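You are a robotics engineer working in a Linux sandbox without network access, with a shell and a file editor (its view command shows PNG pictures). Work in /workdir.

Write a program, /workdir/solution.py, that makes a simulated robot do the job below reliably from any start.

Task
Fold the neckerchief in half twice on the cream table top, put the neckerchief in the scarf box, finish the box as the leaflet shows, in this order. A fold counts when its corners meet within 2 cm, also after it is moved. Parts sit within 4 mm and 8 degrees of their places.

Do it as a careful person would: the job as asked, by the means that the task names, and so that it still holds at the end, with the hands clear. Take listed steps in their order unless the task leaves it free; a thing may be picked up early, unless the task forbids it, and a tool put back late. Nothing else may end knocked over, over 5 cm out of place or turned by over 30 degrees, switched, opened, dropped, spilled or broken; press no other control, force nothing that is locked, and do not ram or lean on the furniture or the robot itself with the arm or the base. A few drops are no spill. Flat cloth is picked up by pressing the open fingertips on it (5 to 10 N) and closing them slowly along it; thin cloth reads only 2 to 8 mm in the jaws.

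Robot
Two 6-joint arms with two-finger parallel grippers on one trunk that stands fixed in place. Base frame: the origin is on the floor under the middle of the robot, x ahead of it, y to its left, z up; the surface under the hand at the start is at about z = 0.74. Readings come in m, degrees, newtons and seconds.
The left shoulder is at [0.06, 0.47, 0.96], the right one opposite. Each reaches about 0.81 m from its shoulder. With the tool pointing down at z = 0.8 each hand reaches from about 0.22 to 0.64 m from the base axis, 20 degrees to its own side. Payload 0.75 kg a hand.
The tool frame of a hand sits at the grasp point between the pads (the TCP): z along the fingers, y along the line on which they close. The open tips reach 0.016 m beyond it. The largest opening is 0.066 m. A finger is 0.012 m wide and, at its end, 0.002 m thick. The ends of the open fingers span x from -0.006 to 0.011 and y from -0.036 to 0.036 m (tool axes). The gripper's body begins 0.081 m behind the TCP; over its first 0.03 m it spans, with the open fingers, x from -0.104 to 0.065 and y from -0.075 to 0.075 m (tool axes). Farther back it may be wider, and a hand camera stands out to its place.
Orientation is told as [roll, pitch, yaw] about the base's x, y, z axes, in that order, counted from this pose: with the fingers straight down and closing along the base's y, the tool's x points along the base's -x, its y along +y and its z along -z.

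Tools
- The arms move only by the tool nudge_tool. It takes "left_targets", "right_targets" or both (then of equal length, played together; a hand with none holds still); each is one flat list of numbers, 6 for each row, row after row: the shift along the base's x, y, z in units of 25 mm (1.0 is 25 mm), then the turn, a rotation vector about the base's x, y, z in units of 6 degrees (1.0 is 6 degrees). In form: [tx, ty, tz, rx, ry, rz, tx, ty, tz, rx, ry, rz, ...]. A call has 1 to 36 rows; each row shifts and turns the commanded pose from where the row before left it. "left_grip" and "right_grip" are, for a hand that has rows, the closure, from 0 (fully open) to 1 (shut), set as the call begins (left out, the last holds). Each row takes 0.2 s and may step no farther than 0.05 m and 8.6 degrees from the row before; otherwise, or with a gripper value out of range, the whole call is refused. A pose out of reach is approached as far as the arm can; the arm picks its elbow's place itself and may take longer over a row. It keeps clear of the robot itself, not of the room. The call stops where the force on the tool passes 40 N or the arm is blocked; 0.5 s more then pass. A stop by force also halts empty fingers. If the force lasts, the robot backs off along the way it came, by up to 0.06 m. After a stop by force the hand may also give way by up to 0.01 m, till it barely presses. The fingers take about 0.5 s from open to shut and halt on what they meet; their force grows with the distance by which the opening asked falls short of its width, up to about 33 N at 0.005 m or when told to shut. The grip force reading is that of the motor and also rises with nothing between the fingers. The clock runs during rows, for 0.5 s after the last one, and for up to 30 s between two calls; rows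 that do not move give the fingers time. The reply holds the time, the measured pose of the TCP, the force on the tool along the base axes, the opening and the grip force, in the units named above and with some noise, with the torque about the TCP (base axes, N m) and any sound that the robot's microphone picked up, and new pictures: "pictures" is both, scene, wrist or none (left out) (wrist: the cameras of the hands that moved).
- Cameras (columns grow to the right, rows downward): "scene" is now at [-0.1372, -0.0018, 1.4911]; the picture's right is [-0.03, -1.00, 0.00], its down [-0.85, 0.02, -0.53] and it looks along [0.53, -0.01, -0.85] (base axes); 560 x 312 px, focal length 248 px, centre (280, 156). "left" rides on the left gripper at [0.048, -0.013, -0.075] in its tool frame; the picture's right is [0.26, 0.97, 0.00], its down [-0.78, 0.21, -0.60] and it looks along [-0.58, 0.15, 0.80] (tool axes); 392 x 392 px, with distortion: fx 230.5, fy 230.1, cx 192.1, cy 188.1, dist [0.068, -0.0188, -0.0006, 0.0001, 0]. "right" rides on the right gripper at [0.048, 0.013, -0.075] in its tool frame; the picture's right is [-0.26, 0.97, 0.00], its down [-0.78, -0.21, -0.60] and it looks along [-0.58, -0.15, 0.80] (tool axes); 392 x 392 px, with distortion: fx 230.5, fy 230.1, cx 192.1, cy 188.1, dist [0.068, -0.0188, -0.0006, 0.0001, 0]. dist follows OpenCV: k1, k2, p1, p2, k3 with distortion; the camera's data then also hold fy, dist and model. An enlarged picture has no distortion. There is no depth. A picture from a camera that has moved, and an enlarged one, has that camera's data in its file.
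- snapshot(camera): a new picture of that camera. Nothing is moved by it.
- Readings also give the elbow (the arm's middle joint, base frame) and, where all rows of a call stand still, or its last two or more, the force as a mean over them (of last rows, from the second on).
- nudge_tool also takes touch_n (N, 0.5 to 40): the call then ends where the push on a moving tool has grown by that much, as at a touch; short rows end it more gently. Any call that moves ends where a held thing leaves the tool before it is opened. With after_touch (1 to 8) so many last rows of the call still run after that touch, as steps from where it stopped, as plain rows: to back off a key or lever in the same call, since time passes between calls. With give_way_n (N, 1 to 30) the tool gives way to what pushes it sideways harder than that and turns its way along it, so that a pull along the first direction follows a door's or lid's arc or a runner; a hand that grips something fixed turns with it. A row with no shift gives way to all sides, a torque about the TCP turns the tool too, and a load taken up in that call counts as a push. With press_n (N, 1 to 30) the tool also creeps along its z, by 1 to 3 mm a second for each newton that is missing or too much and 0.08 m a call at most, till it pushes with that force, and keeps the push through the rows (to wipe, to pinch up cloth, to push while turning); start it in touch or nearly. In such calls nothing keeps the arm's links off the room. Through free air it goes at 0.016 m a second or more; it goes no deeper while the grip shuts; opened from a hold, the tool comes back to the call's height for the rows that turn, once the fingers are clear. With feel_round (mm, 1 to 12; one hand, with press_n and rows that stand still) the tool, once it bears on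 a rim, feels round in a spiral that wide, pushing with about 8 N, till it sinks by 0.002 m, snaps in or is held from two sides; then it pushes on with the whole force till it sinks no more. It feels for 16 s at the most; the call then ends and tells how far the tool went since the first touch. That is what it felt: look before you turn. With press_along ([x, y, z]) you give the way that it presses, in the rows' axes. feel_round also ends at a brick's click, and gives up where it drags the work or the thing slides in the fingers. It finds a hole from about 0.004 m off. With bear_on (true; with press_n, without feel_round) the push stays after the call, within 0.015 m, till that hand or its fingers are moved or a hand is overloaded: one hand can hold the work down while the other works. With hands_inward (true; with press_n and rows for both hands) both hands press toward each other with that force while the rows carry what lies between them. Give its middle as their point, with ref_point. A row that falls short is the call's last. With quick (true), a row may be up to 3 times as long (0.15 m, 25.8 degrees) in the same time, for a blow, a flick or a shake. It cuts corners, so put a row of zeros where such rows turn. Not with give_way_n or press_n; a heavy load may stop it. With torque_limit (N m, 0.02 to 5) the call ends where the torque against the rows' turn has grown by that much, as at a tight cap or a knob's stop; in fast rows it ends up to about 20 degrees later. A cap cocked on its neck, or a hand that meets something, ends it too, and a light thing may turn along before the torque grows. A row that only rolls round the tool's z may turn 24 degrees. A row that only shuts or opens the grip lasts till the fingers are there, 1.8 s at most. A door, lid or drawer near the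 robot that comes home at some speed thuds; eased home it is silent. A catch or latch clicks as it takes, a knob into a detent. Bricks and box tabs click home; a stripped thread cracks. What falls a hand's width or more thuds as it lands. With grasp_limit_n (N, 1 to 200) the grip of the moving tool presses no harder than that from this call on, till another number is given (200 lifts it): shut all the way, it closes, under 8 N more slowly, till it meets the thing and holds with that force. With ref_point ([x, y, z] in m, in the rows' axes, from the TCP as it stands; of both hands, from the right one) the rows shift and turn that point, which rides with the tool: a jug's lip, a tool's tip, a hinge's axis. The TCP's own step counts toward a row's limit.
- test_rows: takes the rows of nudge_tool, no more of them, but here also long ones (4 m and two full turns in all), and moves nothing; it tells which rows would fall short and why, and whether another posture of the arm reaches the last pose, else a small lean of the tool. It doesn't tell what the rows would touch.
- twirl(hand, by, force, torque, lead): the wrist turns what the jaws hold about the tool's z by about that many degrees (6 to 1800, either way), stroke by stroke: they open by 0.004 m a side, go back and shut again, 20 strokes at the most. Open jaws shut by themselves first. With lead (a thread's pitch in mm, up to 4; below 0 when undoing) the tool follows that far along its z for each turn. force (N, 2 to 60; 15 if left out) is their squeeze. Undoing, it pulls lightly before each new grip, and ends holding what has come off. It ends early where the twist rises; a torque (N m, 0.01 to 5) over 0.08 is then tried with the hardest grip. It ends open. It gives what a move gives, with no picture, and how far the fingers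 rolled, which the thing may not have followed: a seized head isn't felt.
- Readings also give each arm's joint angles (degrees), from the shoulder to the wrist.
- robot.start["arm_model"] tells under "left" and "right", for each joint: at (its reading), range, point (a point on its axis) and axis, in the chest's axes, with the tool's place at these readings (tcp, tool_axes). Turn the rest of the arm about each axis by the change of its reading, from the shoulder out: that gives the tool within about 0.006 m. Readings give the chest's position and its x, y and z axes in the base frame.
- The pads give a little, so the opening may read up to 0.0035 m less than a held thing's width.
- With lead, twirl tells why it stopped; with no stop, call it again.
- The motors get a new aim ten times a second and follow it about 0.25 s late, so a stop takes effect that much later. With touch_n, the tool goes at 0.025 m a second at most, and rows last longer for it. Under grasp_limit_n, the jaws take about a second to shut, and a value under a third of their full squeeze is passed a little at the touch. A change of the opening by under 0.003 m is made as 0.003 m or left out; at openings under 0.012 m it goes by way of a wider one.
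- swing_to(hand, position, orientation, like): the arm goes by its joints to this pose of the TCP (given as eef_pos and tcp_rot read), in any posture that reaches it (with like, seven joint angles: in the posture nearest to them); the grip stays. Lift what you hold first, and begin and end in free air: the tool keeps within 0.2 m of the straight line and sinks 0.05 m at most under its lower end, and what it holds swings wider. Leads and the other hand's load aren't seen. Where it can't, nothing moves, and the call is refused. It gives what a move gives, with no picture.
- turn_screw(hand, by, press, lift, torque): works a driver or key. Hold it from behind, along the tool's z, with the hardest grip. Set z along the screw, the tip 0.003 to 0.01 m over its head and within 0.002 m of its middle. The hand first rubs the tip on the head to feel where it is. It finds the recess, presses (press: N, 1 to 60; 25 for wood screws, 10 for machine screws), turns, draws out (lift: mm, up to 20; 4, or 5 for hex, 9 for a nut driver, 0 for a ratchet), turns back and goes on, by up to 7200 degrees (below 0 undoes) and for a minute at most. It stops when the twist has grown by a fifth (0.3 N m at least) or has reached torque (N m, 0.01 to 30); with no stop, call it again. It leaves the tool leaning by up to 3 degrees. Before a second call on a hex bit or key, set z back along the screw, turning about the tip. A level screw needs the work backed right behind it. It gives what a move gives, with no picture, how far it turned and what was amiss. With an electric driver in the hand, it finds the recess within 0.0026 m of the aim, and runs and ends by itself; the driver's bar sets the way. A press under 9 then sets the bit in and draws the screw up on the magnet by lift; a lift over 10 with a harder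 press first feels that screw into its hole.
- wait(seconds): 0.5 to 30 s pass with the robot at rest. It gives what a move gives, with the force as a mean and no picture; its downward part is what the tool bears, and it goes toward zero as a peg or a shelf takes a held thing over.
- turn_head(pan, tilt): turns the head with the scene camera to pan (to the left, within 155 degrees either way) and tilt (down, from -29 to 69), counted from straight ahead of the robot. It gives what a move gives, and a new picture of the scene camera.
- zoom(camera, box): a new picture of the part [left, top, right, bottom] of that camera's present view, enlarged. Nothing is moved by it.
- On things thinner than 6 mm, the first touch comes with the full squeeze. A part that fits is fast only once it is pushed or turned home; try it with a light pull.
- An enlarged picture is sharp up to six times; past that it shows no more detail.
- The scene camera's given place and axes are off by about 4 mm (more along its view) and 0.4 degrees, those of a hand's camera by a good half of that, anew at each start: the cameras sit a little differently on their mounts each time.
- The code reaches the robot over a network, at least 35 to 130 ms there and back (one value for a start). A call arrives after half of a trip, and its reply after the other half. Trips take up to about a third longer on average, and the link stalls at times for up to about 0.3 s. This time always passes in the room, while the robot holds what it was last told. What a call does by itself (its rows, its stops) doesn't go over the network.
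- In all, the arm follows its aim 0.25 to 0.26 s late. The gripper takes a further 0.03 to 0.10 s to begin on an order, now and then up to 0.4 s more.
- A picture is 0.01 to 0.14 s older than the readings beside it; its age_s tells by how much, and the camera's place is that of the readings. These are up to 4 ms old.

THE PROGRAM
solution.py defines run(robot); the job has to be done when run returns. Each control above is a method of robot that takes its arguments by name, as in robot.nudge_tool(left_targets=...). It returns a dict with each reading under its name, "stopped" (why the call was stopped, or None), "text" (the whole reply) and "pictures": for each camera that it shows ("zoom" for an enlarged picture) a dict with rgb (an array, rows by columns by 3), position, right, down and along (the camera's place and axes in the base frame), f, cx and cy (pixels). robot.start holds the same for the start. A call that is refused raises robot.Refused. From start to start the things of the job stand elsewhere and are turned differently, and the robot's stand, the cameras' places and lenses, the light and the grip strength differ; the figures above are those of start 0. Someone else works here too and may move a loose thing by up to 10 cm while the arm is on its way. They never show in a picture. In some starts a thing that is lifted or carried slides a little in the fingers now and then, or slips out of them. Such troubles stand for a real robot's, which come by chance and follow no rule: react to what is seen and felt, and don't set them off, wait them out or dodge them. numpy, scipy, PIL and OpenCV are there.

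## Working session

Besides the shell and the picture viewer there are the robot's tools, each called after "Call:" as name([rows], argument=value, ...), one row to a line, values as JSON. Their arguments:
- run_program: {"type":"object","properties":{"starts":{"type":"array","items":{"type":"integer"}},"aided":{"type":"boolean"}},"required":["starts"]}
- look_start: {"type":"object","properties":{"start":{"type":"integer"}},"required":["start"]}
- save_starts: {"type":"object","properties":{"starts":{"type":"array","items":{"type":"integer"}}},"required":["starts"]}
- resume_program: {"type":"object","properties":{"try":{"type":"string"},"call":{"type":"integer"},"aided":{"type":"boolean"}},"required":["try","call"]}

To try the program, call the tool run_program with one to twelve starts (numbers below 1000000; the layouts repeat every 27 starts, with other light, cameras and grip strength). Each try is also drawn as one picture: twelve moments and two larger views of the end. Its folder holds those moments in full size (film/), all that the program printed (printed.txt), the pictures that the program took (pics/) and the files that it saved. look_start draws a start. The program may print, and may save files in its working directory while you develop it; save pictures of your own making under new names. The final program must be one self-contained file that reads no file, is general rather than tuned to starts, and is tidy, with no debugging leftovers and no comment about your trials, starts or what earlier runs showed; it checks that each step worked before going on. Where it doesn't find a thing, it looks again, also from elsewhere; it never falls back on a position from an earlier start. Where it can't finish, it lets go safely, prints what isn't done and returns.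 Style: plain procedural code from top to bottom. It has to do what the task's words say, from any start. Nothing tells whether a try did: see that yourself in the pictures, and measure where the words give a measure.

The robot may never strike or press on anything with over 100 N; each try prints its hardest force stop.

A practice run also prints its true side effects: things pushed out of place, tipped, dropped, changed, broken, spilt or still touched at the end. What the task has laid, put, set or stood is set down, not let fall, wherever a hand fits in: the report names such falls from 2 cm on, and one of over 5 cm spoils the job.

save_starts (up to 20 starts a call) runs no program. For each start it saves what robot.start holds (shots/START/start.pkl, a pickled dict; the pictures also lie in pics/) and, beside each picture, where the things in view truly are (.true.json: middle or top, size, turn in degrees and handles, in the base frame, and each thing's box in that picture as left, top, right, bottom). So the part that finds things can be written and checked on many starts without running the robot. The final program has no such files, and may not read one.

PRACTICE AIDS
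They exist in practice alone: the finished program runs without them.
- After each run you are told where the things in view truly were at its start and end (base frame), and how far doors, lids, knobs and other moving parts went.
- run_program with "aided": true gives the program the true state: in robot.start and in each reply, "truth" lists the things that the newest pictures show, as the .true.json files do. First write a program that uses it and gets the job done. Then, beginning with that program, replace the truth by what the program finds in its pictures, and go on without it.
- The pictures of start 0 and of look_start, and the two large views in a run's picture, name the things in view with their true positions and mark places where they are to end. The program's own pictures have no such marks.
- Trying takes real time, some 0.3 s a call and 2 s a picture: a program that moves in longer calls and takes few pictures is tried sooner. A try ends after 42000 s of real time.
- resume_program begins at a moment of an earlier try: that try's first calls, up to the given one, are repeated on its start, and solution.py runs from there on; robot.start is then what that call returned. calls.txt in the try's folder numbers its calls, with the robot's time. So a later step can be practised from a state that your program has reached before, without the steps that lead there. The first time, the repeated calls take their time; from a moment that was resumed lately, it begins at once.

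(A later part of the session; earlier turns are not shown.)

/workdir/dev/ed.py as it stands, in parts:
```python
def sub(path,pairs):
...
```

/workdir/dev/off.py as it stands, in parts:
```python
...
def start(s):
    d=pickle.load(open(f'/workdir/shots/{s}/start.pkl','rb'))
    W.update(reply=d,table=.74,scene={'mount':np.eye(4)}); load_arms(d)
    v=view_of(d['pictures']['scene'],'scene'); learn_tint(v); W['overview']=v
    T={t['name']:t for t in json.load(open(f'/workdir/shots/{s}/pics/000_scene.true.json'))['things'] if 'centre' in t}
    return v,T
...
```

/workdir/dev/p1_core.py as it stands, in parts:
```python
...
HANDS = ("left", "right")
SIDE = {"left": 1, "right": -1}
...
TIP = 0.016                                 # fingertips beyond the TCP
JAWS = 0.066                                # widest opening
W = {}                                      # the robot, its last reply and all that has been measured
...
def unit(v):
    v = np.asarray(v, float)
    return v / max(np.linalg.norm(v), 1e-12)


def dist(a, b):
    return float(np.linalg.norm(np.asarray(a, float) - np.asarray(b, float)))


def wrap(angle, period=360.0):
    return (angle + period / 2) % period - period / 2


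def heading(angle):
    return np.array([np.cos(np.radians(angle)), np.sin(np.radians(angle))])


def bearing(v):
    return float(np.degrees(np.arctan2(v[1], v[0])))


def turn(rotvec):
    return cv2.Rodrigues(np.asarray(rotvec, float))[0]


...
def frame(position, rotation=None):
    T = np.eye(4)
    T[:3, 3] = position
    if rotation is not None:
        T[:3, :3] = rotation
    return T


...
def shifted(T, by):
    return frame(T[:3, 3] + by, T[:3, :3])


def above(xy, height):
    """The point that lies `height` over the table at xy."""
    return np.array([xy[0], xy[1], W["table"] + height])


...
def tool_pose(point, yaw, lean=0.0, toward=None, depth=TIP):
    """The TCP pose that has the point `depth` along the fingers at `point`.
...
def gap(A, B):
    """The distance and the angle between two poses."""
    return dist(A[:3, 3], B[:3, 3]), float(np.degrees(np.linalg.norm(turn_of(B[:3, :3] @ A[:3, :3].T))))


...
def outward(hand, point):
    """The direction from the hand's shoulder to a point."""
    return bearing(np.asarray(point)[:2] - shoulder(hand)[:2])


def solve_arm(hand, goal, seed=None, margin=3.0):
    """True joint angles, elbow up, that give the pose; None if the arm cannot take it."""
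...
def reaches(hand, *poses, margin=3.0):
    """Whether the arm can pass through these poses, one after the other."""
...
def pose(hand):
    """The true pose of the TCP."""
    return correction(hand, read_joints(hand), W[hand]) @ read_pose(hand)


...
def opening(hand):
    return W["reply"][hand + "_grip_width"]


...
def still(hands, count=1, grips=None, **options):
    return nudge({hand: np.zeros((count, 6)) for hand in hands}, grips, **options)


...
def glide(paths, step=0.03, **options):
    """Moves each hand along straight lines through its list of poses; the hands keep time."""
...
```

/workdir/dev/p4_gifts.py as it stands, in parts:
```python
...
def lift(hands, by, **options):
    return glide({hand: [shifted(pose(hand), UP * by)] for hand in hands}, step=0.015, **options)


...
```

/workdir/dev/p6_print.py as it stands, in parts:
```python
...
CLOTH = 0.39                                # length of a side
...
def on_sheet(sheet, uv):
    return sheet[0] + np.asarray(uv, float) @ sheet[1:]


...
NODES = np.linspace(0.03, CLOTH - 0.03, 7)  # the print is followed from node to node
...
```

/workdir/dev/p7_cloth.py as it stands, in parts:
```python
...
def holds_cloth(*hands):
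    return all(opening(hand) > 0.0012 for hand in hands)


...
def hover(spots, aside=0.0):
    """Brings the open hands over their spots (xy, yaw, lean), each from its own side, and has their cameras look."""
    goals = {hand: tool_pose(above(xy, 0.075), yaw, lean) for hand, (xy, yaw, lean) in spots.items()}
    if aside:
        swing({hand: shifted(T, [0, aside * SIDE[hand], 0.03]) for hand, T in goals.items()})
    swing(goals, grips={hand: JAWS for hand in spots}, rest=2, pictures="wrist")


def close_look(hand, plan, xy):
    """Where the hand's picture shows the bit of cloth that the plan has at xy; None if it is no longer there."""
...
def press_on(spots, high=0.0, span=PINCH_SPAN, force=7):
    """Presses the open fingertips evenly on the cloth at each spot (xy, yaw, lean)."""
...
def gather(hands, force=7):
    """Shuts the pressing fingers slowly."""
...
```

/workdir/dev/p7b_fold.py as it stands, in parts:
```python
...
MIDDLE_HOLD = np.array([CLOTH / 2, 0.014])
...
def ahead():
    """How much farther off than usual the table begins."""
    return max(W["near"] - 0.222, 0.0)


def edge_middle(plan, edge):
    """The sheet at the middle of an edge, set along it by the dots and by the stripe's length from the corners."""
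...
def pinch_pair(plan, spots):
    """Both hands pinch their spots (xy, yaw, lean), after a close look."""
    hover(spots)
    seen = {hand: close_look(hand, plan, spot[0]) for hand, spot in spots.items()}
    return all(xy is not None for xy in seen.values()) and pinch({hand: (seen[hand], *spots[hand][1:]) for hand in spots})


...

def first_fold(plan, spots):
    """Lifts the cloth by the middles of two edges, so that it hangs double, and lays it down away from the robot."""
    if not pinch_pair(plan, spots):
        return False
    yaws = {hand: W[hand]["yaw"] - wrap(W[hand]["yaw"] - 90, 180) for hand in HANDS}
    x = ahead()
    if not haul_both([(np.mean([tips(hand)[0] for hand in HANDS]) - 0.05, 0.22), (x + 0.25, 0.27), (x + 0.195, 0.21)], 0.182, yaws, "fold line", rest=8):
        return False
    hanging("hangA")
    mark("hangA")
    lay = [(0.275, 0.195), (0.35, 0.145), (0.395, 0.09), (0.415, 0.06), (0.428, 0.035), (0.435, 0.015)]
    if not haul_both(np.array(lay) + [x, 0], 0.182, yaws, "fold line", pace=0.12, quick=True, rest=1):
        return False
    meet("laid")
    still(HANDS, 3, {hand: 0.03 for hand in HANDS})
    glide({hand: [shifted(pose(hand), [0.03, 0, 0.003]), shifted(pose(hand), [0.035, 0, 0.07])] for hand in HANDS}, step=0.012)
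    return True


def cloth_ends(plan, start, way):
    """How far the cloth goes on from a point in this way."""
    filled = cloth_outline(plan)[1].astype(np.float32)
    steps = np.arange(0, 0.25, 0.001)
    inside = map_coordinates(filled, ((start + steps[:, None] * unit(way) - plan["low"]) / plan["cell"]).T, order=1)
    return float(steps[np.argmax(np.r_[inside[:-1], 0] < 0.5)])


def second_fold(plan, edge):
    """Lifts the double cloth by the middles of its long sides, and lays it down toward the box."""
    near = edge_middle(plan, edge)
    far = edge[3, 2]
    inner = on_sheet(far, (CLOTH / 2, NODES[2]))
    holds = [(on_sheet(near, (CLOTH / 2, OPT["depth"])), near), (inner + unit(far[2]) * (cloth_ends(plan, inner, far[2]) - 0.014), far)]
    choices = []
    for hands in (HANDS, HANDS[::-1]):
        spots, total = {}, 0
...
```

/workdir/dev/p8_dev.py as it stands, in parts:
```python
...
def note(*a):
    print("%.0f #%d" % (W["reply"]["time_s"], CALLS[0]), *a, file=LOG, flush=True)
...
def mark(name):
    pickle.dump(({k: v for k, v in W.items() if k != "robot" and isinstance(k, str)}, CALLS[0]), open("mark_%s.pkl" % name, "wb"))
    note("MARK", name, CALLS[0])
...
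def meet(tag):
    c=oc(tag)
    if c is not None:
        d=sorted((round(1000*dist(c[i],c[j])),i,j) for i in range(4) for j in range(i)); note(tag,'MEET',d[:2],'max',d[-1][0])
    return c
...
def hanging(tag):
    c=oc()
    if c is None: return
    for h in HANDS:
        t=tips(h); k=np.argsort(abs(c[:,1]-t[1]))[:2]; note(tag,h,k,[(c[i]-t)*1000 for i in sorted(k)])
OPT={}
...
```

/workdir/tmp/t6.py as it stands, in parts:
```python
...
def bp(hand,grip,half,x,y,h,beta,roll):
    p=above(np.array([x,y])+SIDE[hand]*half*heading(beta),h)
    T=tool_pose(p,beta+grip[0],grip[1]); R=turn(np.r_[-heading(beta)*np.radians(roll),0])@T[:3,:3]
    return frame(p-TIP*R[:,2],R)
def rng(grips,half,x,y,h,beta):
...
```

```bash
cd /workdir; cat tmp/t6.py; cat tmp/m_takes.py; cat tmp/many.py tmp/pk.py tmp/last.sh; cat dev/off.py; grep -n "def lay_out" -A32 dev/p2_calib.py
```

```text
import sys; sys.path.insert(0,'/workdir/dev')
from off import *
start(0)
def bp(hand,grip,half,x,y,h,beta,roll):
    p=above(np.array([x,y])+SIDE[hand]*half*heading(beta),h)
    T=tool_pose(p,beta+grip[0],grip[1]); R=turn(np.r_[-heading(beta)*np.radians(roll),0])@T[:3,:3]
    return frame(p-TIP*R[:,2],R)
def rng(grips,half,x,y,h,beta):
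    ok=[]
    for r in range(-60,75,4):
        good=True
        for hd in HANDS:
            T=bp(hd,grips[hd],half,x,y,h,beta,r); out=outward(hd,T[:3,3])
            good&=reaches(hd,T,shifted(T,np.r_[.012*heading(out),.025]),margin=5)
        if good: ok.append(r)
    return (min(ok),max(ok),len(ok)*4-4-(max(ok)-min(ok))) if ok else None
print('F1')
g={'left':(180,0),'right':(0,0)}
for y in (-.045,.045,.06):
    print(y,[(p,rng(g,.182,p[0],y,*p[1:])) for p in [(.45,.24,90),(.42,.24,60),(.55,.24,90),(.55,.2,90),(.31,.015,90)]])
print('F2 near=left')
g={'left':(180,20),'right':(180,0)}
for p in [(.385,-.045,.02,180),(.37,-.06,.1,180),(.36,-.07,.2,180),(.37,-.06,.1,160),(.38,-.06,.21,150),(.42,-.05,.22,120),(.54,-.03,.22,90),(.54,-.03,.19,90),(.54,0,.19,90),(.54,-.06,.19,90),(.305,-.03,.015,90),(.305,-.08,.015,90)]:
    print(p,rng(g,.085,*p))
print('F2 near=right')
g={'left':(0,0),'right':(0,20)}
for p in [(.385,.045,.02,0),(.37,.06,.1,20),(.38,.06,.21,30),(.54,.03,.19,90),(.54,0,.19,90),(.54,-.03,.19,90),(.305,0,.015,90)]:
    print(p,rng(g,.085,*p))
def drawn(tag):
    c=oc(); note('DRAWN',tag,((c-C0[0])[:,:2]*1000).round().ravel())
C0=[0]
def done(hands):
    drawn('closed'); lift(hands,.03); note('lifted',[opening(h) for h in hands]); return opening(hands[0])>.0026 and opening(hands[0])<.006
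def tent(hands,spots,along):
    n,f=hands
    press_on({f:spots[f]},.002); gather([f])
    glide({f:[shifted(pose(f),[-.006,0,.05])]},step=.012); drawn('tent'); peek('tent',[n])
    press_on({n:spots[n]},.003); gather([n]); glide({f:[shifted(pose(f),[.006,0,-.03])]},step=.012)
    return done(hands)
def twice(hands,spots,along):
    n,f=hands; xy,yaw,lean=spots[n]
    press_on({n:(xy+.008*along,yaw,lean)},.002,.066,8)
    for w in (.061,.056,.051,.046): still([n],2,{n:w},press_n=8)
    drawn('part'); peek('part',[n]); note('part',opening(n))
    lift([n],.02)
    press_on({n:spots[n]},.002,.066,8); press_on({f:spots[f]},.002); gather(hands,8)
    return done(hands)
def push(hands,spots,along):
    n,f=hands; xy=spots[n][0]
    lift(hands,.05); swing({h:shifted(pose(h),[0,.12*SIDE[h],0]) for h in hands})
    def at(h,d,z): return tool_pose(above(xy+[.012,0]+d*SIDE[h]*along,z),bearing(along)+180*(h=='left'),42)
    swing({h:at(h,.1,.07) for h in HANDS},grips={h:0 for h in HANDS})
    come_down({h:at(h,.042,.005) for h in HANDS},0)
    still(HANDS,8,press_n=6,press_along=[0,0,-1]); t0={h:tips(h) for h in HANDS}; note('pressed',[(t0[h]-above(xy,0))*1000 for h in HANDS])
    for k in range(4):
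        nudge({h:[np.r_[-SIDE[h]*along*.002,0,0,0,0]]*4 for h in HANDS},press_n=6,press_along=[0,0,-1])
        moved=[(tips(h)-t0[h])*1000 for h in HANDS]; note('moved',moved)
        if moved[1][1]-moved[0][1]>34: break
    drawn('pushed'); peek('pushed',['left']); lift(HANDS,.05); drawn('left')
    for h in hands: swing({h:shifted(pose(h),[0,.1*SIDE[h],.04])})
    for h in hands: hover({h:spots[h]},.1)
    peek('arch',[n])
    press_on(spots,.002); gather(hands)
    return done(hands)
@guarded
def run(V):
    lay_out(); OPT.update(depth=.014,take=pick([tent,twice,push]))
    plan=see_cloth(); C0[0]=oc()
    E=by_edges(flat_part(plan)); edge=[e for e in E if (3,0) in e and (3,2) in e][0]
    PEEK[0]=1
    ok=second_fold(plan,edge); note('ok',ok)
    if ok: park(*HANDS); meet('fold2'); V.append(see_cloth()['view']); mark('fold2')
import sys,re; sys.path.insert(0,'/workdir/dev')
from off import *
n=int(sys.argv[1]); pat=sys.argv[2]; ims=[]
for d in sorted(glob.glob('/workdir/runs/*'))[-n:]:
    print('==',d.split('/')[-1])
    L=open(d+'/log.txt').read()
    for l in L.split('\n'):
        if re.search(pat+'|!!|PICK|no dir',l): print(re.sub(r'array|np.float64|np.int64','',re.sub(' +',' ',l))[:230])
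    if 'EXC' in L: print(L[L.index('EXC'):][-500:])
    for f in sorted(glob.glob(d+'/*_x.pkl'))[-1:]:
        for v in load(f)[0]:
            im=v['rgb'].copy(); im=cv2.resize(im,(312,312),interpolation=cv2.INTER_AREA) if im.shape[0]==392 else im
            cv2.putText(im,d.split('/')[-1],(3,16),0,.5,(255,255,0),1); ims.append(im)
if ims: montage('/workdir/tmp/a.png',ims,int(sys.argv[3]) if len(sys.argv)>3 else 3,float(sys.argv[4]) if len(sys.argv)>4 else .8)
import sys,re; sys.path.insert(0,'/workdir/dev')
from off import *
ims=[]
for d in sorted(glob.glob('/workdir/runs/*'))[-int(sys.argv[1]):]:
  for f in sorted(glob.glob(d+'/*_peek_*.pkl')):
    if not re.search(sys.argv[2],f): continue
    v,T=load(f); im=v['rgb'][0:260,66:326].copy(); cv2.putText(im,d.split('/')[-1][:4]+f.split('/')[-1][9:-4],(3,16),0,.45,(255,255,0),1); ims.append(im)
  for f in sorted(glob.glob(d+'/*_x.pkl'))[-1:]:
    for v in load(f)[0]: ims.append(cv2.resize(v['rgb'][:,124:436],(260,260),interpolation=cv2.INTER_AREA))
montage('/workdir/tmp/a.png',ims,int(sys.argv[3]) if len(sys.argv)>3 else 6,1)
d=$(ls -d runs/* | tail -1); cat $d/log.txt | cut -c1-${3:-220}; tail -4 $d/printed.txt; python3 tmp/show.py $d ${1:-5} ${2:-1}
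"""offline helper: from off import *"""
import glob,pickle,json,sys
for _p in sorted(glob.glob('/workdir/dev/p[1-7]*.py')): exec(compile(open(_p).read(),_p,'exec'))
np.set_printoptions(precision=3,suppress=True,linewidth=200)
def note(*a): print(*a)
def mark(*a): pass
def dump(*a): pass
def loadpic(base):
    p=json.load(open(base+'.json')); p['rgb']=cv2.imread(base+'.png')[...,::-1].copy()
    for k in('position','right','down','along'): p[k]=np.array(p[k])
    return p
def start(s):
    d=pickle.load(open(f'/workdir/shots/{s}/start.pkl','rb'))
    W.update(reply=d,table=.74,scene={'mount':np.eye(4)}); load_arms(d)
    v=view_of(d['pictures']['scene'],'scene'); learn_tint(v); W['overview']=v
    T={t['name']:t for t in json.load(open(f'/workdir/shots/{s}/pics/000_scene.true.json'))['things'] if 'centre' in t}
    return v,T
def load(f):
    obj,st,T=pickle.load(open(f,'rb')); W.update(st); return obj,T
def montage(path,ims,cols,sc=1):
    ims=[cv2.resize(np.ascontiguousarray(i),None,fx=sc,fy=sc,interpolation=cv2.INTER_AREA if sc<1 else cv2.INTER_CUBIC) if sc!=1 else i for i in ims]
    ims=[np.dstack([i]*3) if i.ndim==2 else i for i in ims]
    H=max(i.shape[0] for i in ims); Wd=max(i.shape[1] for i in ims)
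    ims=[cv2.copyMakeBorder(np.ascontiguousarray(i),0,H-i.shape[0]+2,0,Wd-i.shape[1]+2,0) for i in ims]
    while len(ims)%cols: ims.append(ims[0]*0)
    cv2.imwrite(path,np.vstack([np.hstack(ims[i:i+cols]) for i in range(0,len(ims),cols)])[...,::-1])
def draw_corners(v,plan,corners,T=None,sc=1.0):
    lo=plan['low']; hi=lo+np.array(plan['ink'].shape)*plan['cell']; c=.0015/sc
    im=plan_of(v,lo,hi,.002,c)[0][::-1,::-1].copy()
    def px(p): q=(np.asarray(p)[:2]-lo)/c; return (int(im.shape[1]-1-q[1]),int(im.shape[0]-1-q[0]))
    for sh,m in corners:
        for k in (1,2): cv2.line(im,px(sh[0]),px(sh[0]+.07*sh[k]),(0,255,0) if m<.5 else (0,160,255),1)
        cv2.putText(im,'%.2f'%m,px(sh[0]),0,.45,(0,0,0),1)
    if T and 'neckerchief' in T:
        for p in T['neckerchief']['own_corners']: cv2.circle(im,px(p),3,(0,255,255),1)
    return im
def draw_nodes(v,plan,sheets,T=None,sc=1.0):
    im=draw_corners(v,plan,[],T,sc); lo=plan['low']; c=.0015/sc
    def px(p): q=(np.asarray(p)[:2]-lo)/c; return (int(im.shape[1]-1-q[1]),int(im.shape[0]-1-q[0]))
    for n,sh in sheets.items():
        p=on_sheet(sh,NODES[list(n)])
        for k in (1,2): cv2.line(im,px(p-.012*sh[k]),px(p+.012*sh[k]),(0,255,0),1)
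    return im
165:def lay_out():
166-    """Notes where the table begins, and the y on which the cloth is spread: between box and lid, ahead of the robot."""
167-    W["middle"] = W["box"][1] + 0.385
168-    free = carton_corners("box", W["box"])[:, 1].max() + 0.23, carton_corners("lid", W["lid"])[:, 1].min() - 0.23
169-    W["cloth middle"] = float(np.clip(0.0, *free) if free[0] < free[1] else np.mean(free))
170-    lines = [np.clip(y, free[0] - 0.023, max(free[1] + 0.02, free[0] - 0.023)) for y in (-0.045, 0.045)]
171-    W["fold line"] = float(lines[0] if lines[0] < -0.025 or abs(lines[0]) >= lines[1] else lines[1])
172-    W["cloth high"] = 0.05
173-    view = look()
174-    red, blue, light = colour(view, plan_of(view, (0.2, W["middle"] - 0.2), (0.3, W["middle"] + 0.3), 0.0, 0.004)[0])
175-    cream = ((np.hypot(red, blue) < 0.12) & (light > -0.4)).mean(1) > 0.3
176-    W["near"] = 0.2 + 0.004 * int(np.flatnonzero(np.r_[True, ~cream[:-5]]).max())
177-
178-
179-def calibrate():
180-    """Looks at the box and the lid with all three cameras, and from that finds how the readings are off."""
181-    target = {"left": "lid", "right": "box"}
182-    for attempt in range(4):
183-        park(*HANDS)
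184-        head = W["robot"].turn_head(pan=(0, 0, 6, -6)[attempt], tilt=(44, 48, 50, 50)[attempt])
185-        learn_tint(view_of(head["pictures"]["scene"], "scene"))
186-        views = []
187-        for name in SHAPES:
188-            place, view = locate_carton(name)
189-            if place is not None:
190-                W[name] = place
191-                views.append((view, name, outline_edges(view, carton_corners(name, place), 6)))
192-        if len(views) < 2:
193-            continue
194-        tours = {hand: survey_poses(hand, above(W[target[hand]], 0.02)) for hand in HANDS}
195-        seen = {hand: 0 for hand in HANDS}
196-        for k in range(max(map(len, tours.values()))):
197-            goals = {hand: tour[k] for hand, tour in tours.items() if k < len(tour)}
```

```bash
cd /workdir; sed -n 1,140p dev/p4_gifts.py; cat dev/ed.py; grep -h "hangB\|laid2\|fold2" runs/06[5-9]*/log.txt runs/070*/log.txt | cut -c1-200
```

```text
# ---------------------------------------------------------------- room for the hands

PLATE = [-0.325, 0.0, 0.0, 0.5, 1.0, 0.11]  # blocks: x, y, yaw, half length, half width, height


def carton_blocks(name):
    length, width, _ = SHAPES[name][0]
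    if name == "box":
        return np.array([[*W["box"], length, width, BOX_HIGH]])
    return np.array([[*W["lid"], length, width, LID_HIGH], [*W["lid"], 0.04, 0.07, 0.052]])


def blocks_but(*skipped):
    """All that stands in the way, but for the named things."""
    blocks = [[PLATE]] + [carton_blocks(name) for name in SHAPES if name not in skipped]
    blocks += [[[*xy, 0, 0.017, 0.017, 0.035]] for name, xy in W["gifts"].items() if name not in skipped]
    blocks += [[[*xy, 0, 0.01, 0.01, W["cloth high"]]] for xy in W["cloth"] if "cloth" not in skipped]
    return np.vstack(blocks)


def clearance(points, blocks):
    """The least distance from the points to the blocks; below zero inside one."""
    d = np.asarray(points)[:, None] - np.c_[blocks[:, :2], W["table"] + blocks[:, 5]]
    c, s = heading(blocks[:, 2])
    out = np.stack([abs(d[..., 0] * c + d[..., 1] * s) - blocks[:, 3],
                    abs(d[..., 1] * c - d[..., 0] * s) - blocks[:, 4], d[..., 2]], -1)
    return float((np.linalg.norm(np.maximum(out, 0), axis=-1) + np.minimum(out.max(-1), 0)).min())


def gripper_points(T, width):
    fingers = [[x, side * (width / 2 + 0.002 + 0.3 * back), TIP - back] for back in (0, 0.012, 0.025, 0.045, 0.07)
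               for side in (-1, 1) for x in (-0.006 - 0.1 * back, 0.008 + 0.1 * back)]
    body = [[x, y, -0.081] for x, y in ((0.02, -0.075), (0.02, 0.075), (-0.02, -0.075), (-0.02, 0.075),
                                        (0.06, -0.02), (0.06, 0.02), (0.03, 0.0))]
    return apply(T, fingers + body + [[-0.104, -0.03, -0.105], [-0.104, 0.03, -0.105]])


def touch_down(hand, force=3.0, **options):
    return still([hand], 4, press_n=force, press_along=[0, 0, -1], **options)


def lift(hands, by, **options):
    return glide({hand: [shifted(pose(hand), UP * by)] for hand in hands}, step=0.015, **options)


def back_off(hand, by):
    """Draws the fingers back along their own line."""
    glide({hand: [shifted(pose(hand), -by * pose(hand)[:3, 2])]}, step=0.015)


def over_all(hand, goal, **options):
    """Takes the empty hand to a pose by a way that passes over everything on the table."""
    for T in (pose(hand), goal):
        short = W["table"] + 0.11 - apply(T, [0, 0, TIP])[2]
        high = shifted(T, UP * short)
        if short > 0.01 and reaches(hand, high):
            swing({hand: high}, step=0.035)
    swing({hand: goal}, step=0.03, **options)


# ---------------------------------------------------------------- the gifts

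GIFT_SQUEEZE = 15
POCKET_ROW, POCKET_TOP, POCKET_FLOOR = 0.123, 0.016, 0.004


def grip_pose(place, grip, height=0.0):
    """The tool's pose on a gift that stands at place; grip: the yaw from the gift's own, and the lean."""
    return tool_pose(above(place, 0.017 + height), place[2] + grip[0], grip[1], depth=TIP - 0.003)


def grip_width(name, grip):
    return GIFTS[name][0][0 if round(grip[0] / 90) % 2 else 1]


def pose_cost(hand, T, width, blocks, room):
    """How awkward a pose over the table is; None if the hand cannot take it and come to it along its fingers."""
    q = solve_arm(hand, T)
    if q is None or not reaches(hand, shifted(T, -0.06 * T[:3, 2])) or not reaches(hand, shifted(T, UP * 0.04)):
        return None
    return 0.4 * abs(q[5]) + 300 * max(room - clearance(gripper_points(T, width), blocks), 0)


def plan_grip(hand, name, place, turns, leans, height=0.0):
    """The best grip among these turns and leans, with its cost; the grip is None if there is none."""
    blocks, best = blocks_but(name, *["box", "cloth"] * (height > 0)), (None, np.inf)
    for yaw in turns:
        for lean in leans:
            grip = yaw, lean if abs(wrap(place[2] + yaw - outward(hand, place))) < 90 else -lean
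            cost = pose_cost(hand, grip_pose(place, grip, height), grip_width(name, grip) + 0.02, blocks, 0.006)
            if cost is not None:
                cost += abs(grip[1]) / 20 + abs(wrap(yaw, 90)) / 10
                best = min(best, (grip, cost), key=lambda choice: choice[1])
                break
    return best


def any_grip(hand, name, place, height=0.0):
    return plan_grip(hand, name, place, range(0, 360, 15), range(0, 61, 6), height)


def holds(hand, width):
    return width - 0.005 < opening(hand) < width + 0.003


def take_gift(hand, name, place, grip, height=0.0):
    """Looks at the gift from close by and grips it. Gives the gift's frame in the tool's, or None."""
    width = grip_width(name, grip)
    T = grip_pose(place, grip, height)
    over_all(hand, shifted(T, -0.06 * T[:3, 2]), grips={hand: JAWS}, rest=2, pictures="wrist")
    seen = gift_in(hand_view(hand), name, place, 0.012, height)
    period = 90 if GIFTS[name][0][0] == GIFTS[name][0][1] else 180
    if seen is None or abs(wrap(seen[2] - place[2], period)) > 20:
        return None
    place = np.r_[seen[:2], place[2] + wrap(seen[2] - place[2], period)]
    T = grip_pose(place, grip, height)
    near = shifted(T, -0.03 * T[:3, 2])
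    glide({hand: [near]}, step=0.015, rest=1, grips={hand: width + 0.02 + 0.0004 * abs(wrap(grip[0], 90))})
    settle({hand: near})
    glide({hand: [T]}, step=0.01, rest=1)
    settle({hand: T}, 0.0015)
    note("at grip", (pose(hand) - T)[:3, 3] * 1000)
    still([hand], 5, {hand: 0}, grasp_limit_n=GIFT_SQUEEZE)
    note("gripped", opening(hand), W["reply"][hand + "_gripper_force"], (pose(hand) - T)[:3, 3] * 1000)
    askew = abs(wrap(grip[0], 90)) > 20 and width < opening(hand) < np.hypot(*GIFTS[name][0][:2])
    if not holds(hand, width) and not askew:
        still([hand], 3, {hand: min(opening(hand) + 0.02, JAWS)})
        back_off(hand, 0.06)
        return None
    if holds(hand, width):                  # the jaws have turned it square to themselves, and centred it
        place[2] += wrap(grip[0], 90)
    held = np.linalg.inv(pose(hand)) @ flat_frame(place, height)
    held[1, 3] = 0.0
    return held


def low_path(hand, name, held, now, goal):
    """Poses that carry a gift upright from the frame `now` to just over its goal (x, y, yaw), no higher than need be."""
def sub(path,pairs):
    path='/workdir/dev/'+path; s=open(path).read()
    for a,b in pairs:
        if isinstance(a,tuple):
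            i=s.index(a[0]); j=s.index(a[1],i) if a[1] else len(s); s=s[:i]+b+s[j:]
        else:
            assert a in s,a; s=s.replace(a,b)
    open(path,'w').write(s)
400 #234 hangB [array([0.264, 0.111, 0.951]), array([0.436, 0.129, 0.953])] [0.0032, 0.0041] [np.float64(0.9478385544239621), np.float64(51.73241689011262)]
400 #235 hangB [0.253 0.119 0.795 0.259 0.108 0.791 0.256 0.096 0.776 0.249 0.101 0.793] 0.06
400 #235 MARK hangB 235
403 #237 laid2 [ 0.235  0.025  0.741  0.235  0.019  0.741  0.239  0.034  0.741  0.229 -0.005  0.742] 0.23
403 #237 laid2 MEET [(6, 1, 0), (10, 2, 0)] max 40
403 #237 MARK laid2 237
420 #242 fold2 [ 0.236  0.026  0.741  0.235  0.019  0.741  0.239  0.034  0.741  0.229 -0.005  0.742] 0.26
420 #242 fold2 MEET [(7, 1, 0), (9, 2, 0)] max 40
420 #243 MARK fold2 243
403 #240 hangB [0.241 0.141 0.774 0.245 0.126 0.77  0.241 0.118 0.754 0.237 0.124 0.775] 0.06
406 #242 laid2 [ 0.244  0.018  0.742  0.245  0.018  0.741  0.249  0.036  0.741  0.239 -0.002  0.742] 0.22
406 #242 laid2 MEET [(1, 1, 0), (18, 2, 1)] max 39
420 #249 fold2 [ 0.243  0.018  0.742  0.244  0.018  0.741  0.248  0.036  0.741  0.238 -0.002  0.742] 0.26
420 #249 fold2 MEET [(1, 1, 0), (18, 2, 1)] max 39
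420 #250 MARK fold2 250
403 #240 hangB [0.242 0.141 0.774 0.246 0.127 0.769 0.242 0.119 0.754 0.237 0.125 0.775] 0.06
406 #242 laid2 [0.246 0.028 0.742 0.246 0.027 0.741 0.252 0.046 0.741 0.241 0.01  0.741] 0.23
406 #242 laid2 MEET [(1, 1, 0), (18, 3, 1)] max 38
420 #249 fold2 [0.245 0.029 0.742 0.245 0.027 0.741 0.251 0.046 0.741 0.24  0.01  0.741] 0.26
420 #249 fold2 MEET [(2, 1, 0), (18, 2, 0)] max 38
420 #250 MARK fold2 250
403 #240 hangB [0.244 0.14  0.773 0.248 0.126 0.769 0.244 0.118 0.754 0.239 0.123 0.774] 0.06
406 #242 laid2 [0.246 0.025 0.741 0.245 0.022 0.741 0.251 0.042 0.741 0.239 0.002 0.742] 0.22
406 #242 laid2 MEET [(3, 1, 0), (18, 2, 0)] max 42
425 #249 fold2 [0.246 0.025 0.741 0.245 0.022 0.741 0.251 0.042 0.741 0.239 0.002 0.742] 0.26
425 #249 fold2 MEET [(3, 1, 0), (18, 2, 0)] max 42
425 #250 MARK fold2 250
403 #240 hangB [0.247 0.138 0.768 0.251 0.126 0.764 0.247 0.116 0.75  0.241 0.122 0.769] 0.06
407 #242 laid2 [ 0.241 -0.007  0.742  0.243 -0.008  0.741  0.247  0.008  0.741  0.238 -0.026  0.741] 0.24
407 #242 laid2 MEET [(2, 1, 0), (16, 2, 0)] max 35
426 #249 fold2 [ 0.264  0.014  0.741  0.262  0.01   0.741  0.268  0.023  0.741  0.252 -0.008  0.742] 0.26
426 #249 fold2 MEET [(4, 1, 0), (10, 2, 0)] max 35
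426 #250 MARK fold2 250
403 #240 hangB [0.247 0.139 0.768 0.251 0.126 0.764 0.246 0.117 0.75  0.241 0.123 0.77 ] 0.06
406 #242 laid2 [ 0.251  0.008  0.742  0.251  0.005  0.741  0.257  0.02   0.741  0.245 -0.016  0.741] 0.24
406 #242 laid2 MEET [(3, 1, 0), (13, 2, 0)] max 38
425 #249 fold2 [ 0.24  -0.012  0.742  0.24  -0.015  0.741  0.245  0.     0.741  0.235 -0.037  0.741] 0.26
425 #249 fold2 MEET [(3, 1, 0), (13, 2, 0)] max 38
425 #250 MARK fold2 250
```

```bash
cd /workdir; cat > tmp/t1.py <<'E'
import sys; sys.path.insert(0,'/workdir/dev')
from off import *
for s in range(27):
    v,T=start(s)
    if s==0: print({k:{a:b for a,b in t.items() if a in('centre','size','turn','yaw')} for k,t in T.items()}); print(T['scarf box'].keys() if 'scarf box' in T else T.keys())
    b=[t for k,t in T.items() if 'box' in k and 'lid' not in k][0]; l=[t for k,t in T.items() if 'lid' in k]
    def ext(t):
        a=np.radians([v for k,v in t.items() if 'turn' in k or 'yaw' in k][0]); return abs(np.sin(a))*t['size'][0]/2+abs(np.cos(a))*t['size'][1]/2
    print(s,np.round(b['centre'][:2],2),'wall %.2f'%(b['centre'][1]+ext(b)), [(np.round(t['centre'][:2],2),'edge %.2f'%(t['centre'][1]-ext(t))) for t in l])
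E
python3 tmp/t1.py
```

```text
{'neckerchief': {'centre': [0.467, 0.0, 0.759]}, 'scarf box lid': {'centre': [0.422, 0.461, 0.766], 'size': [0.258, 0.318, 0.052], 'yaw': -96.0}, 'scent bottle': {'centre': [0.715, 0.154, 0.756], 'size': [0.039, 0.021, 0.033], 'yaw': -11.0}, 'cedar block': {'centre': [0.626, 0.424, 0.755], 'size': [0.027, 0.027, 0.031], 'yaw': 90.0}, 'ring case': {'centre': [0.594, 0.254, 0.755], 'size': [0.03, 0.03, 0.03], 'yaw': 81.0}, 'guest soap': {'centre': [0.575, -0.12, 0.754], 'size': [0.036, 0.026, 0.028], 'yaw': 78.0}, 'lip balm': {'centre': [0.613, -0.399, 0.754], 'size': [0.023, 0.023, 0.029], 'yaw': -33.0}, 'scarf box': {'centre': [0.39, -0.385, 0.76], 'size': [0.25, 0.31, 0.04], 'yaw': -90.0}}
dict_keys(['name', 'centre', 'size', 'yaw', 'tilt', 'foot_top_z', 'box'])
0 [ 0.39 -0.38] wall -0.26 [(array([0.42, 0.46]), 'edge 0.32')]Traceback (most recent call last):
  File "/workdir/tmp/t1.py", line 6, in <module>
    b=[t for k,t in T.items() if 'box' in k and 'lid' not in k][0]; l=[t for k,t in T.items() if 'lid' in k]
      ~~~~~~~~~~~~~~~~~~~~~~~~~~~~~~~~~~~~~~~~~~~~~~~~~~~~~~~~~^^^
IndexError: list index out of range
```

```bash
cd /workdir; cat > tmp/t1.py <<'E'
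import sys; sys.path.insert(0,'/workdir/dev')
from off import *
for s in range(27):
    v,T=start(s)
    def ext(t):
        a=np.radians(t['yaw']); return abs(np.sin(a))*t['size'][0]/2+abs(np.cos(a))*t['size'][1]/2
    b=T.get('scarf box'); l=T.get('scarf box lid')
    print(s,b and (np.round(b['centre'][:2],2).tolist(),b['yaw'],round(float(b['centre'][1]+ext(b)),2)), l and (np.round(l['centre'][:2],2).tolist(),round(float(l['centre'][1]-ext(l)),2)))
E
python3 tmp/t1.py; grep -n "SHAPES =" -A6 dev/p2_calib.py
```

```text
0 ([0.39, -0.38], -90.0, -0.26) ([0.42, 0.46], 0.32)
1 None ([0.38, 0.41], 0.27)
2 ([0.39, -0.28], -90.0, -0.16) ([0.41, 0.49], 0.36)
3 ([0.39, -0.38], -90.0, -0.26) ([0.39, 0.46], 0.29)
4 ([0.39, -0.28], -90.0, -0.16) ([0.43, 0.5], 0.36)
5 ([0.39, -0.44], -90.0, -0.31) ([0.39, 0.31], 0.13)
6 ([0.39, -0.48], -90.0, -0.36) ([0.37, 0.35], 0.17)
7 ([0.39, -0.38], -90.0, -0.26) ([0.38, 0.35], 0.21)
8 None ([0.42, 0.44], 0.24)
9 ([0.39, -0.38], -90.0, -0.26) ([0.43, 0.38], 0.24)
10 ([0.39, -0.38], -90.0, -0.26) ([0.39, 0.39], 0.2)
11 ([0.39, -0.34], -90.0, -0.21) ([0.4, 0.45], 0.31)
12 ([0.44, -0.44], -90.0, -0.31) ([0.46, 0.41], 0.22)
13 ([0.39, -0.38], -90.0, -0.26) ([0.47, 0.4], 0.25)
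14 ([0.39, -0.44], -90.0, -0.31) ([0.38, 0.37], 0.24)
15 ([0.39, -0.34], -90.0, -0.21) ([0.42, 0.44], 0.3)
16 ([0.39, -0.48], -90.0, -0.36) ([0.39, 0.36], 0.18)
17 ([0.39, -0.38], -90.0, -0.26) ([0.42, 0.4], 0.27)
18 ([0.39, -0.38], -90.0, -0.26) ([0.43, 0.39], 0.23)
19 ([0.39, -0.44], -90.0, -0.31) ([0.42, 0.38], 0.23)
20 ([0.39, -0.28], -90.0, -0.16) ([0.42, 0.57], 0.38)
21 ([0.47, -0.44], -92.0, -0.3) ([0.47, 0.4], 0.21)
22 ([0.39, -0.38], -90.0, -0.26) ([0.41, 0.32], 0.16)
23 ([0.39, -0.38], -90.0, -0.26) ([0.37, 0.41], 0.24)
24 ([0.39, -0.48], -90.0, -0.36) ([0.38, 0.33], 0.16)
25 ([0.39, -0.38], -90.0, -0.26) ([0.45, 0.39], 0.22)
26 ([0.39, -0.38], -90.0, -0.26) ([0.4, 0.48], 0.32)
11:SHAPES = {"box": block(0.308, 0.248, 0.0, BOX_HIGH), "lid": block(0.318, 0.258, 0.0, LID_HIGH)}
12-
13-
14-def find_carton(name, view):
15-    """The rough place (x, y, yaw of the long side) of the box or the lid, or None."""
16-    half, cell, low = SHAPES[name][0, :2], 0.005, np.array([0.0, -1.0])
17-    rgb, seen = plan_of(view, low, (0.95, 1.0), SHAPES[name][-1, 2], cell)
```

```bash
cd /workdir; cp dev/p7b_fold.py tmp/p7b_old.py; cat > tmp/e.py <<'E'
import sys; sys.path.insert(0,'/workdir/dev')
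from ed import sub
sub('p7b_fold.py',[(('def first_fold','def cloth_ends'),'''def bar_pose(hand, grip, x, y, height, line, roll):
    """A hand's pose at its end of a fold that runs from the right hand to the left one in the direction `line`.

    grip: the hand's distance from the fold's middle, its yaw from `line` and its lean; roll: the turn about the fold.
    """
    half, yaw, lean = grip
    point = above(np.array([x, y]) + SIDE[hand] * half * heading(line), height)
    R = turn(np.append(-np.radians(roll) * heading(line), 0)) @ tool_pose(point, line + yaw, lean)[:3, :3]
    return frame(point - TIP * R[:, 2], R)


def bar_grips(spots, half):
    """The grips of two hands that have pinched these spots, and the middle and the direction of their fold."""
    left, right = (spots[hand][0] for hand in HANDS)
    line = wrap(bearing(left - right) - 90) + 90
    grips = {hand: (half, 180 * round((yaw - line) / 180), lean) for hand, (_, yaw, lean) in spots.items()}
    return grips, (left + right) / 2, line


def carry_bar(grips, path, step=0.03, **options):
    """Takes the fold through (x, y, height, line, roll); tells whether it has got there and is still held."""
    paths = {hand: [bar_pose(hand, grips[hand], *point) for point in path] for hand in HANDS}
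    glide(paths, step, **options)
    note("bar", [((pose(hand) - paths[hand][-1])[:3, 3] * 1000).round() for hand in HANDS], [opening(hand) for hand in HANDS])
    return holds_cloth(*HANDS) and all(gap(pose(hand), paths[hand][-1])[0] < 0.04 for hand in HANDS)


def lay_fold(grips, y, tag):
    """Lays the cloth that hangs from its fold down toward the robot, with the fingers pointing back along it."""
    x = OPT["end"] + ahead()
    path = [(x + way, y, height, 90, roll) for way, height, roll in OPT["lay" + tag]]
    if not carry_bar(grips, [(x + 0.2, y, 0.24, 90, 36), path[0]]) or not carry_bar(grips, path[:1], rest=8):
        return False
    hanging("hang" + tag)
    mark("hang" + tag)
    if not carry_bar(grips, path[1:], 0.125, quick=True, rest=1):
        return False
    meet("laid" + tag)
    still(HANDS, 3, {hand: 0.02 for hand in HANDS})
    glide({hand: [shifted(pose(hand), [-0.015, 0, 0.025]), shifted(pose(hand), [-0.015, 0, 0.09])] for hand in HANDS}, step=0.012)
    return True


def first_fold(plan, spots):
    """Lifts the cloth by the middles of two edges, so that it hangs double, and lays it down again."""
    if not pinch_pair(plan, spots):
        return False
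    grips, (x, y), line = bar_grips(spots, 0.182)
    if not carry_bar(grips, [(x, y, 0.12, line, 0), (x, y, 0.24, line, 10), (0.48, W["fold line"], 0.25, 90, 24)]):
        return False
    return lay_fold(grips, W["fold line"], "A")


'''),(('def second_fold',None),'''def raise_both_layers(hand, spot, along):
    """Arches the loose layers at a spot: one pinch alone is too narrow to buckle the lower one."""
    press_on({hand: (spot[0] + OPT["pre"] * along, *spot[1:])}, 0.002, JAWS, 8)
    for width in (0.061, 0.056, 0.051, 0.046):
        still([hand], 2, {hand: width}, press_n=8)
    lift([hand], 0.02)


def second_fold(plan, edge):
    """Lifts the double cloth by the middles of its long sides, turns it across and lays it down again."""
    loose, fold = edge_middle(plan, edge), edge[3, 2]
    inner = on_sheet(fold, (CLOTH / 2, NODES[2]))
    holds = [inner + unit(fold[2]) * (cloth_ends(plan, inner, fold[2]) - 0.014), on_sheet(loose, MIDDLE_HOLD)]
    near, far = HANDS if holds[0][1] < 0 else HANDS[::-1]
    spots = {hand: (xy, bearing(sheet[2]) + 180, lean) for hand, xy, sheet, lean in zip((near, far), holds, (fold, loose), (20, 0))}
    spots = {hand: (xy, wrap(yaw), lean) for hand, (xy, yaw, lean) in spots.items()}
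    note("spots", spots)
    for hand in (far, near):
        hover({hand: spots[hand]}, 0.1)
        xy = close_look(hand, plan, spots[hand][0])
        if xy is None:
            return False
        spots[hand] = (xy, *spots[hand][1:])
    mark("over")
    return take_and_lay(spots, near, far)


def take_and_lay(spots, near, far):
    raise_both_layers(far, spots[far], heading(spots[far][1] + 90))
    press_on({far: spots[far]}, 0.002, JAWS, 8)
    press_on({near: spots[near]}, 0.002)
    gather(HANDS, 8)
    lift(HANDS, 0.03)
    note("lifted", [opening(hand) for hand in HANDS])
    if not holds_cloth(near) or not 0.0026 < opening(far) < 0.006:
        return False
    grips, (x, y), line = bar_grips(spots, dist(spots[near][0], spots[far][0]) / 2)
    side = SIDE[near]
    y = -0.06 * side
    if not carry_bar(grips, [(x, y, 0.1, line - 10 * side, 6), (x, y, 0.2, 90 + 60 * side, 14), (0.41, y, 0.23, 90 + 45 * side, 18),
                             (0.44, y, 0.24, 90 + 30 * side, 22), (0.47, y, 0.24, 90 + 15 * side, 28)]):
        return False
    return lay_fold(grips, y, "B")
''')])
E
python3 tmp/e.py; cat > tmp/t2.py <<'E'
exec(open('/workdir/tmp/t6.py').read().split("print('F1')")[0])
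print('F1'); g={'left':(180,0),'right':(0,0)}
for y in (-.08,-.045,.06):
    print(y,[rng(g,.182,.305+d,y,h,90) for d,h in [(.2,.24),(.235,.19),(.15,.165),(.08,.125),(.04,.08),(.015,.04),(0,.015),(.02,.015),(.04,.015)]])
print('F2'); g={'left':(180,20),'right':(180,0)}
for y in (-.04,-.06,-.08,-.1):
    print(y,[rng(g,.085,.305+d,y,h,90) for d,h in [(.2,.24),(.235,.19),(.15,.165),(.08,.125),(.04,.08),(.015,.04),(0,.015),(.02,.015),(.04,.015)]])
E
python3 tmp/t2.py
```

```text
F1
-0.08 [(16, 64, 0), (20, 60, 0), (-4, 56, 0), (-32, 52, 0), (-48, 48, 0), (-52, 40, 0), (-52, 36, 0), (-48, 36, 0), (-40, 32, 0)]
-0.045 [(12, 68, 0), (12, 60, 0), (-12, 60, 0), (-40, 60, 0), (-56, 56, 0), (-60, 52, 0), (-56, 48, 0), (-52, 44, 0), (-48, 40, 0)]
0.06 [(12, 64, 0), (16, 60, 0), (-12, 56, 0), (-36, 56, 0), (-52, 52, 0), (-56, 48, 0), (-56, 44, 0), (-52, 40, 0), (-44, 36, 0)]
F2
-0.04 [(12, 48, 0), (16, 44, 0), (-12, 56, -16), (-40, 52, -12), (-52, 48, -12), (-56, 40, -12), (-56, 36, -12), (-52, 36, -12), (-48, 36, -12)]
-0.06 [(16, 68, -12), (20, 64, -16), (-8, 60, -12), (-36, 56, -12), (-48, 52, -12), (-52, 48, -12), (-52, 44, -12), (-48, 40, -8), (-44, 40, -12)]
-0.08 [(24, 68, -12), (24, 64, -12), (0, 60, -12), (-28, 60, -12), (-44, 56, -12), (-48, 52, -12), (-48, 48, -12), (-44, 48, -8), (-36, 44, -12)]
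-0.1 [(28, 68, -12), (28, 64, -12), (4, 64, -12), (-20, 60, -12), (-36, 60, -12), (-40, 56, -12), (-44, 52, -12), (-36, 52, -8), (-32, 48, -8)]
```

```bash
cd /workdir; cat > tmp/t2.py <<'E'
exec(open('/workdir/tmp/t6.py').read().split("print('F1')")[0])
g={'left':(180,20),'right':(180,0)}
print(np.degrees(W['left']['range']).round().tolist())
for d,h in [(.235,.19),(.08,.125),(0,.015)]:
  for hd in HANDS:
    print(d,hd,[(r,None if q is None else np.degrees(q[3:]).round().astype(int).tolist()) for r in range(20,64,6) for q in [solve_arm(hd,bp(hd,g[hd],.085,.305+d,-.06,h,90,r))]])
E
python3 tmp/t2.py
```

```text
[[-175.0, 175.0], [-104.0, 70.0], [2.0, 178.0], [-175.0, 175.0], [-105.0, 126.0], [-175.0, 175.0]]
0.235 left [(20, [2, 60, -52]), (26, [-3, 51, -50]), (32, [-9, 43, -46]), (38, [-18, 35, -39]), (44, [-31, 29, -29]), (50, [-49, 25, -13]), (56, [-71, 24, 6]), (62, [-91, 25, 25])]
0.235 right [(20, [-13, 68, 132]), (26, [-19, 60, 137]), (32, [-26, 53, 144]), (38, [-35, 47, 152]), (44, [-46, 43, 163]), (50, None), (56, [-72, 40, -171]), (62, [-85, 41, -158])]
0.08 left [(20, [-7, 34, -33]), (26, [-20, 29, -22]), (32, [-36, 26, -8]), (38, [-55, 25, 10]), (44, [-73, 27, 26]), (50, [-87, 31, 40]), (56, [-98, 36, 49]), (62, None)]
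0.08 right [(20, [-21, 48, 155]), (26, [-31, 44, 165]), (32, None), (38, None), (44, [-64, 43, -160]), (50, [-74, 46, -149]), (56, [-83, 50, -140]), (62, [-90, 55, -131])]
0 left [(20, [-32, 16, 1]), (26, [-60, 17, 27]), (32, [-80, 21, 47]), (38, [-92, 26, 59]), (44, [-99, 33, 66]), (50, None), (56, None), (62, None)]
0 right [(20, None), (26, [-49, 32, -163]), (32, [-62, 34, -149]), (38, [-72, 38, -137]), (44, [-79, 43, -127]), (50, [-84, 48, -119]), (56, [-88, 54, -113]), (62, [-91, 61, -109])]
```

```bash
cd /workdir; grep -c "def bar_pose" dev/p7b_fold.py; cat > tmp/t2.py <<'E'
exec(open('/workdir/tmp/t6.py').read().split("print('F1')")[0])
def ok(hd,grip,x,y,beta,roll):
    q=None; worst=[]
    back=heading(beta-90)
    for d,h in [(.235,.19),(.15,.165),(.08,.125),(.04,.08),(0,.015)]:
        T=bp(hd,grip,.085,x+d*back[0],y+d*back[1],h,beta,roll); out=outward(hd,T[:3,3])
        q=solve_arm(hd,T,q,5)
        if q is None or not reaches(hd,shifted(T,np.r_[.012*heading(out),.025]),margin=5): return False
    return True
for name,g in (('A',{'left':(180,20),'right':(180,0)}),('B',{'left':(180,28),'right':(0,0)})):
  for beta,x in ((90,.305),(105,.32),(120,.33),(135,.34)):
    for y in (-.06,-.12):
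        print(name,beta,y,{hd:[r for r in range(0,64,6) if ok(hd,g[hd],x,y,beta,r)] for hd in HANDS})
E
python3 tmp/t2.py; grep -n "def plough" -A22 tmp/*.py | head -50
```

```text
1
A 90 -0.06 {'left': [18, 24, 30, 36, 42], 'right': [12]}
A 90 -0.12 {'left': [36, 42, 48, 54, 60], 'right': [0, 6, 12, 60]}
A 105 -0.06 {'left': [0, 6, 12, 18, 24, 30, 36, 42, 48, 54, 60], 'right': []}
A 105 -0.12 {'left': [18, 24, 30, 36, 42, 48, 54, 60], 'right': [18]}
A 120 -0.06 {'left': [0, 6, 12, 18, 24, 30, 36, 42, 48, 54, 60], 'right': []}
A 120 -0.12 {'left': [0, 6, 12, 18, 24, 30, 36, 42, 48, 54], 'right': []}
A 135 -0.06 {'left': [0, 6, 12, 18, 24, 30, 36, 42, 48, 54], 'right': []}
A 135 -0.12 {'left': [0, 6, 12, 18, 24, 30, 36], 'right': []}
B 90 -0.06 {'left': [], 'right': [12, 18, 24, 30, 36, 42, 48, 54, 60]}
B 90 -0.12 {'left': [30, 36], 'right': [0, 6, 12, 18, 24, 30, 36, 42, 48, 54, 60]}
B 105 -0.06 {'left': [0, 18, 24, 30, 36, 42, 48, 54, 60], 'right': [30, 36]}
B 105 -0.12 {'left': [6, 12, 18, 24, 30, 36, 42, 48, 54, 60], 'right': [18, 24, 30]}
B 120 -0.06 {'left': [0, 6, 12, 18, 24, 30, 36, 42, 48, 54, 60], 'right': []}
B 120 -0.12 {'left': [0, 6, 12, 18, 24, 30, 36, 42, 48, 54, 60], 'right': []}
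B 135 -0.06 {'left': [0, 6, 12, 18, 24, 30, 36, 42, 48, 54, 60], 'right': []}
B 135 -0.12 {'left': [0, 6, 12, 18, 24, 30, 36, 42], 'right': []}
tmp/x_util_old.py:68:def plough(h, edge, n, yaw, V, w=.04, push=.02, lean=8, out=.008, shift=.0):
tmp/x_util_old.py-69-    T=tool_pose(above(edge+n*(w/2-out),.006),yaw,lean,bearing(n))
tmp/x_util_old.py-70-    swing({h:shifted(T,UP*.06)},grips={h:w}); glide({h:[shifted(T,UP*.02)]},rest=1); settle({h:shifted(T,UP*.02)})
tmp/x_util_old.py-71-    glide({h:[T]},step=.008); t0=W['reply']['time_s']
tmp/x_util_old.py-72-    still([h],6,press_n=4); brief('down',h,t0)
tmp/x_util_old.py-73-    p0=tips(h); t0=W['reply']['time_s']; k=int((push+.005)/.002)
tmp/x_util_old.py-74-    nudge({h:[np.r_[n*.002,0,0,0,0]]*k+[np.zeros(6)]*2},press_n=4,pictures='wrist'); brief('push',h,t0); V.append(crop(hand_view(h))); note('moved',tips(h)-p0)
tmp/x_util_old.py-75-    t0=W['reply']['time_s']
tmp/x_util_old.py-76-    nudge({h:[np.r_[n*shift/10,0,0,0,0]]*10},{h:0},press_n=5,grasp_limit_n=7,pictures='wrist'); brief('shut',h,t0); V.append(crop(hand_view(h))); note('moved',tips(h)-p0)
```

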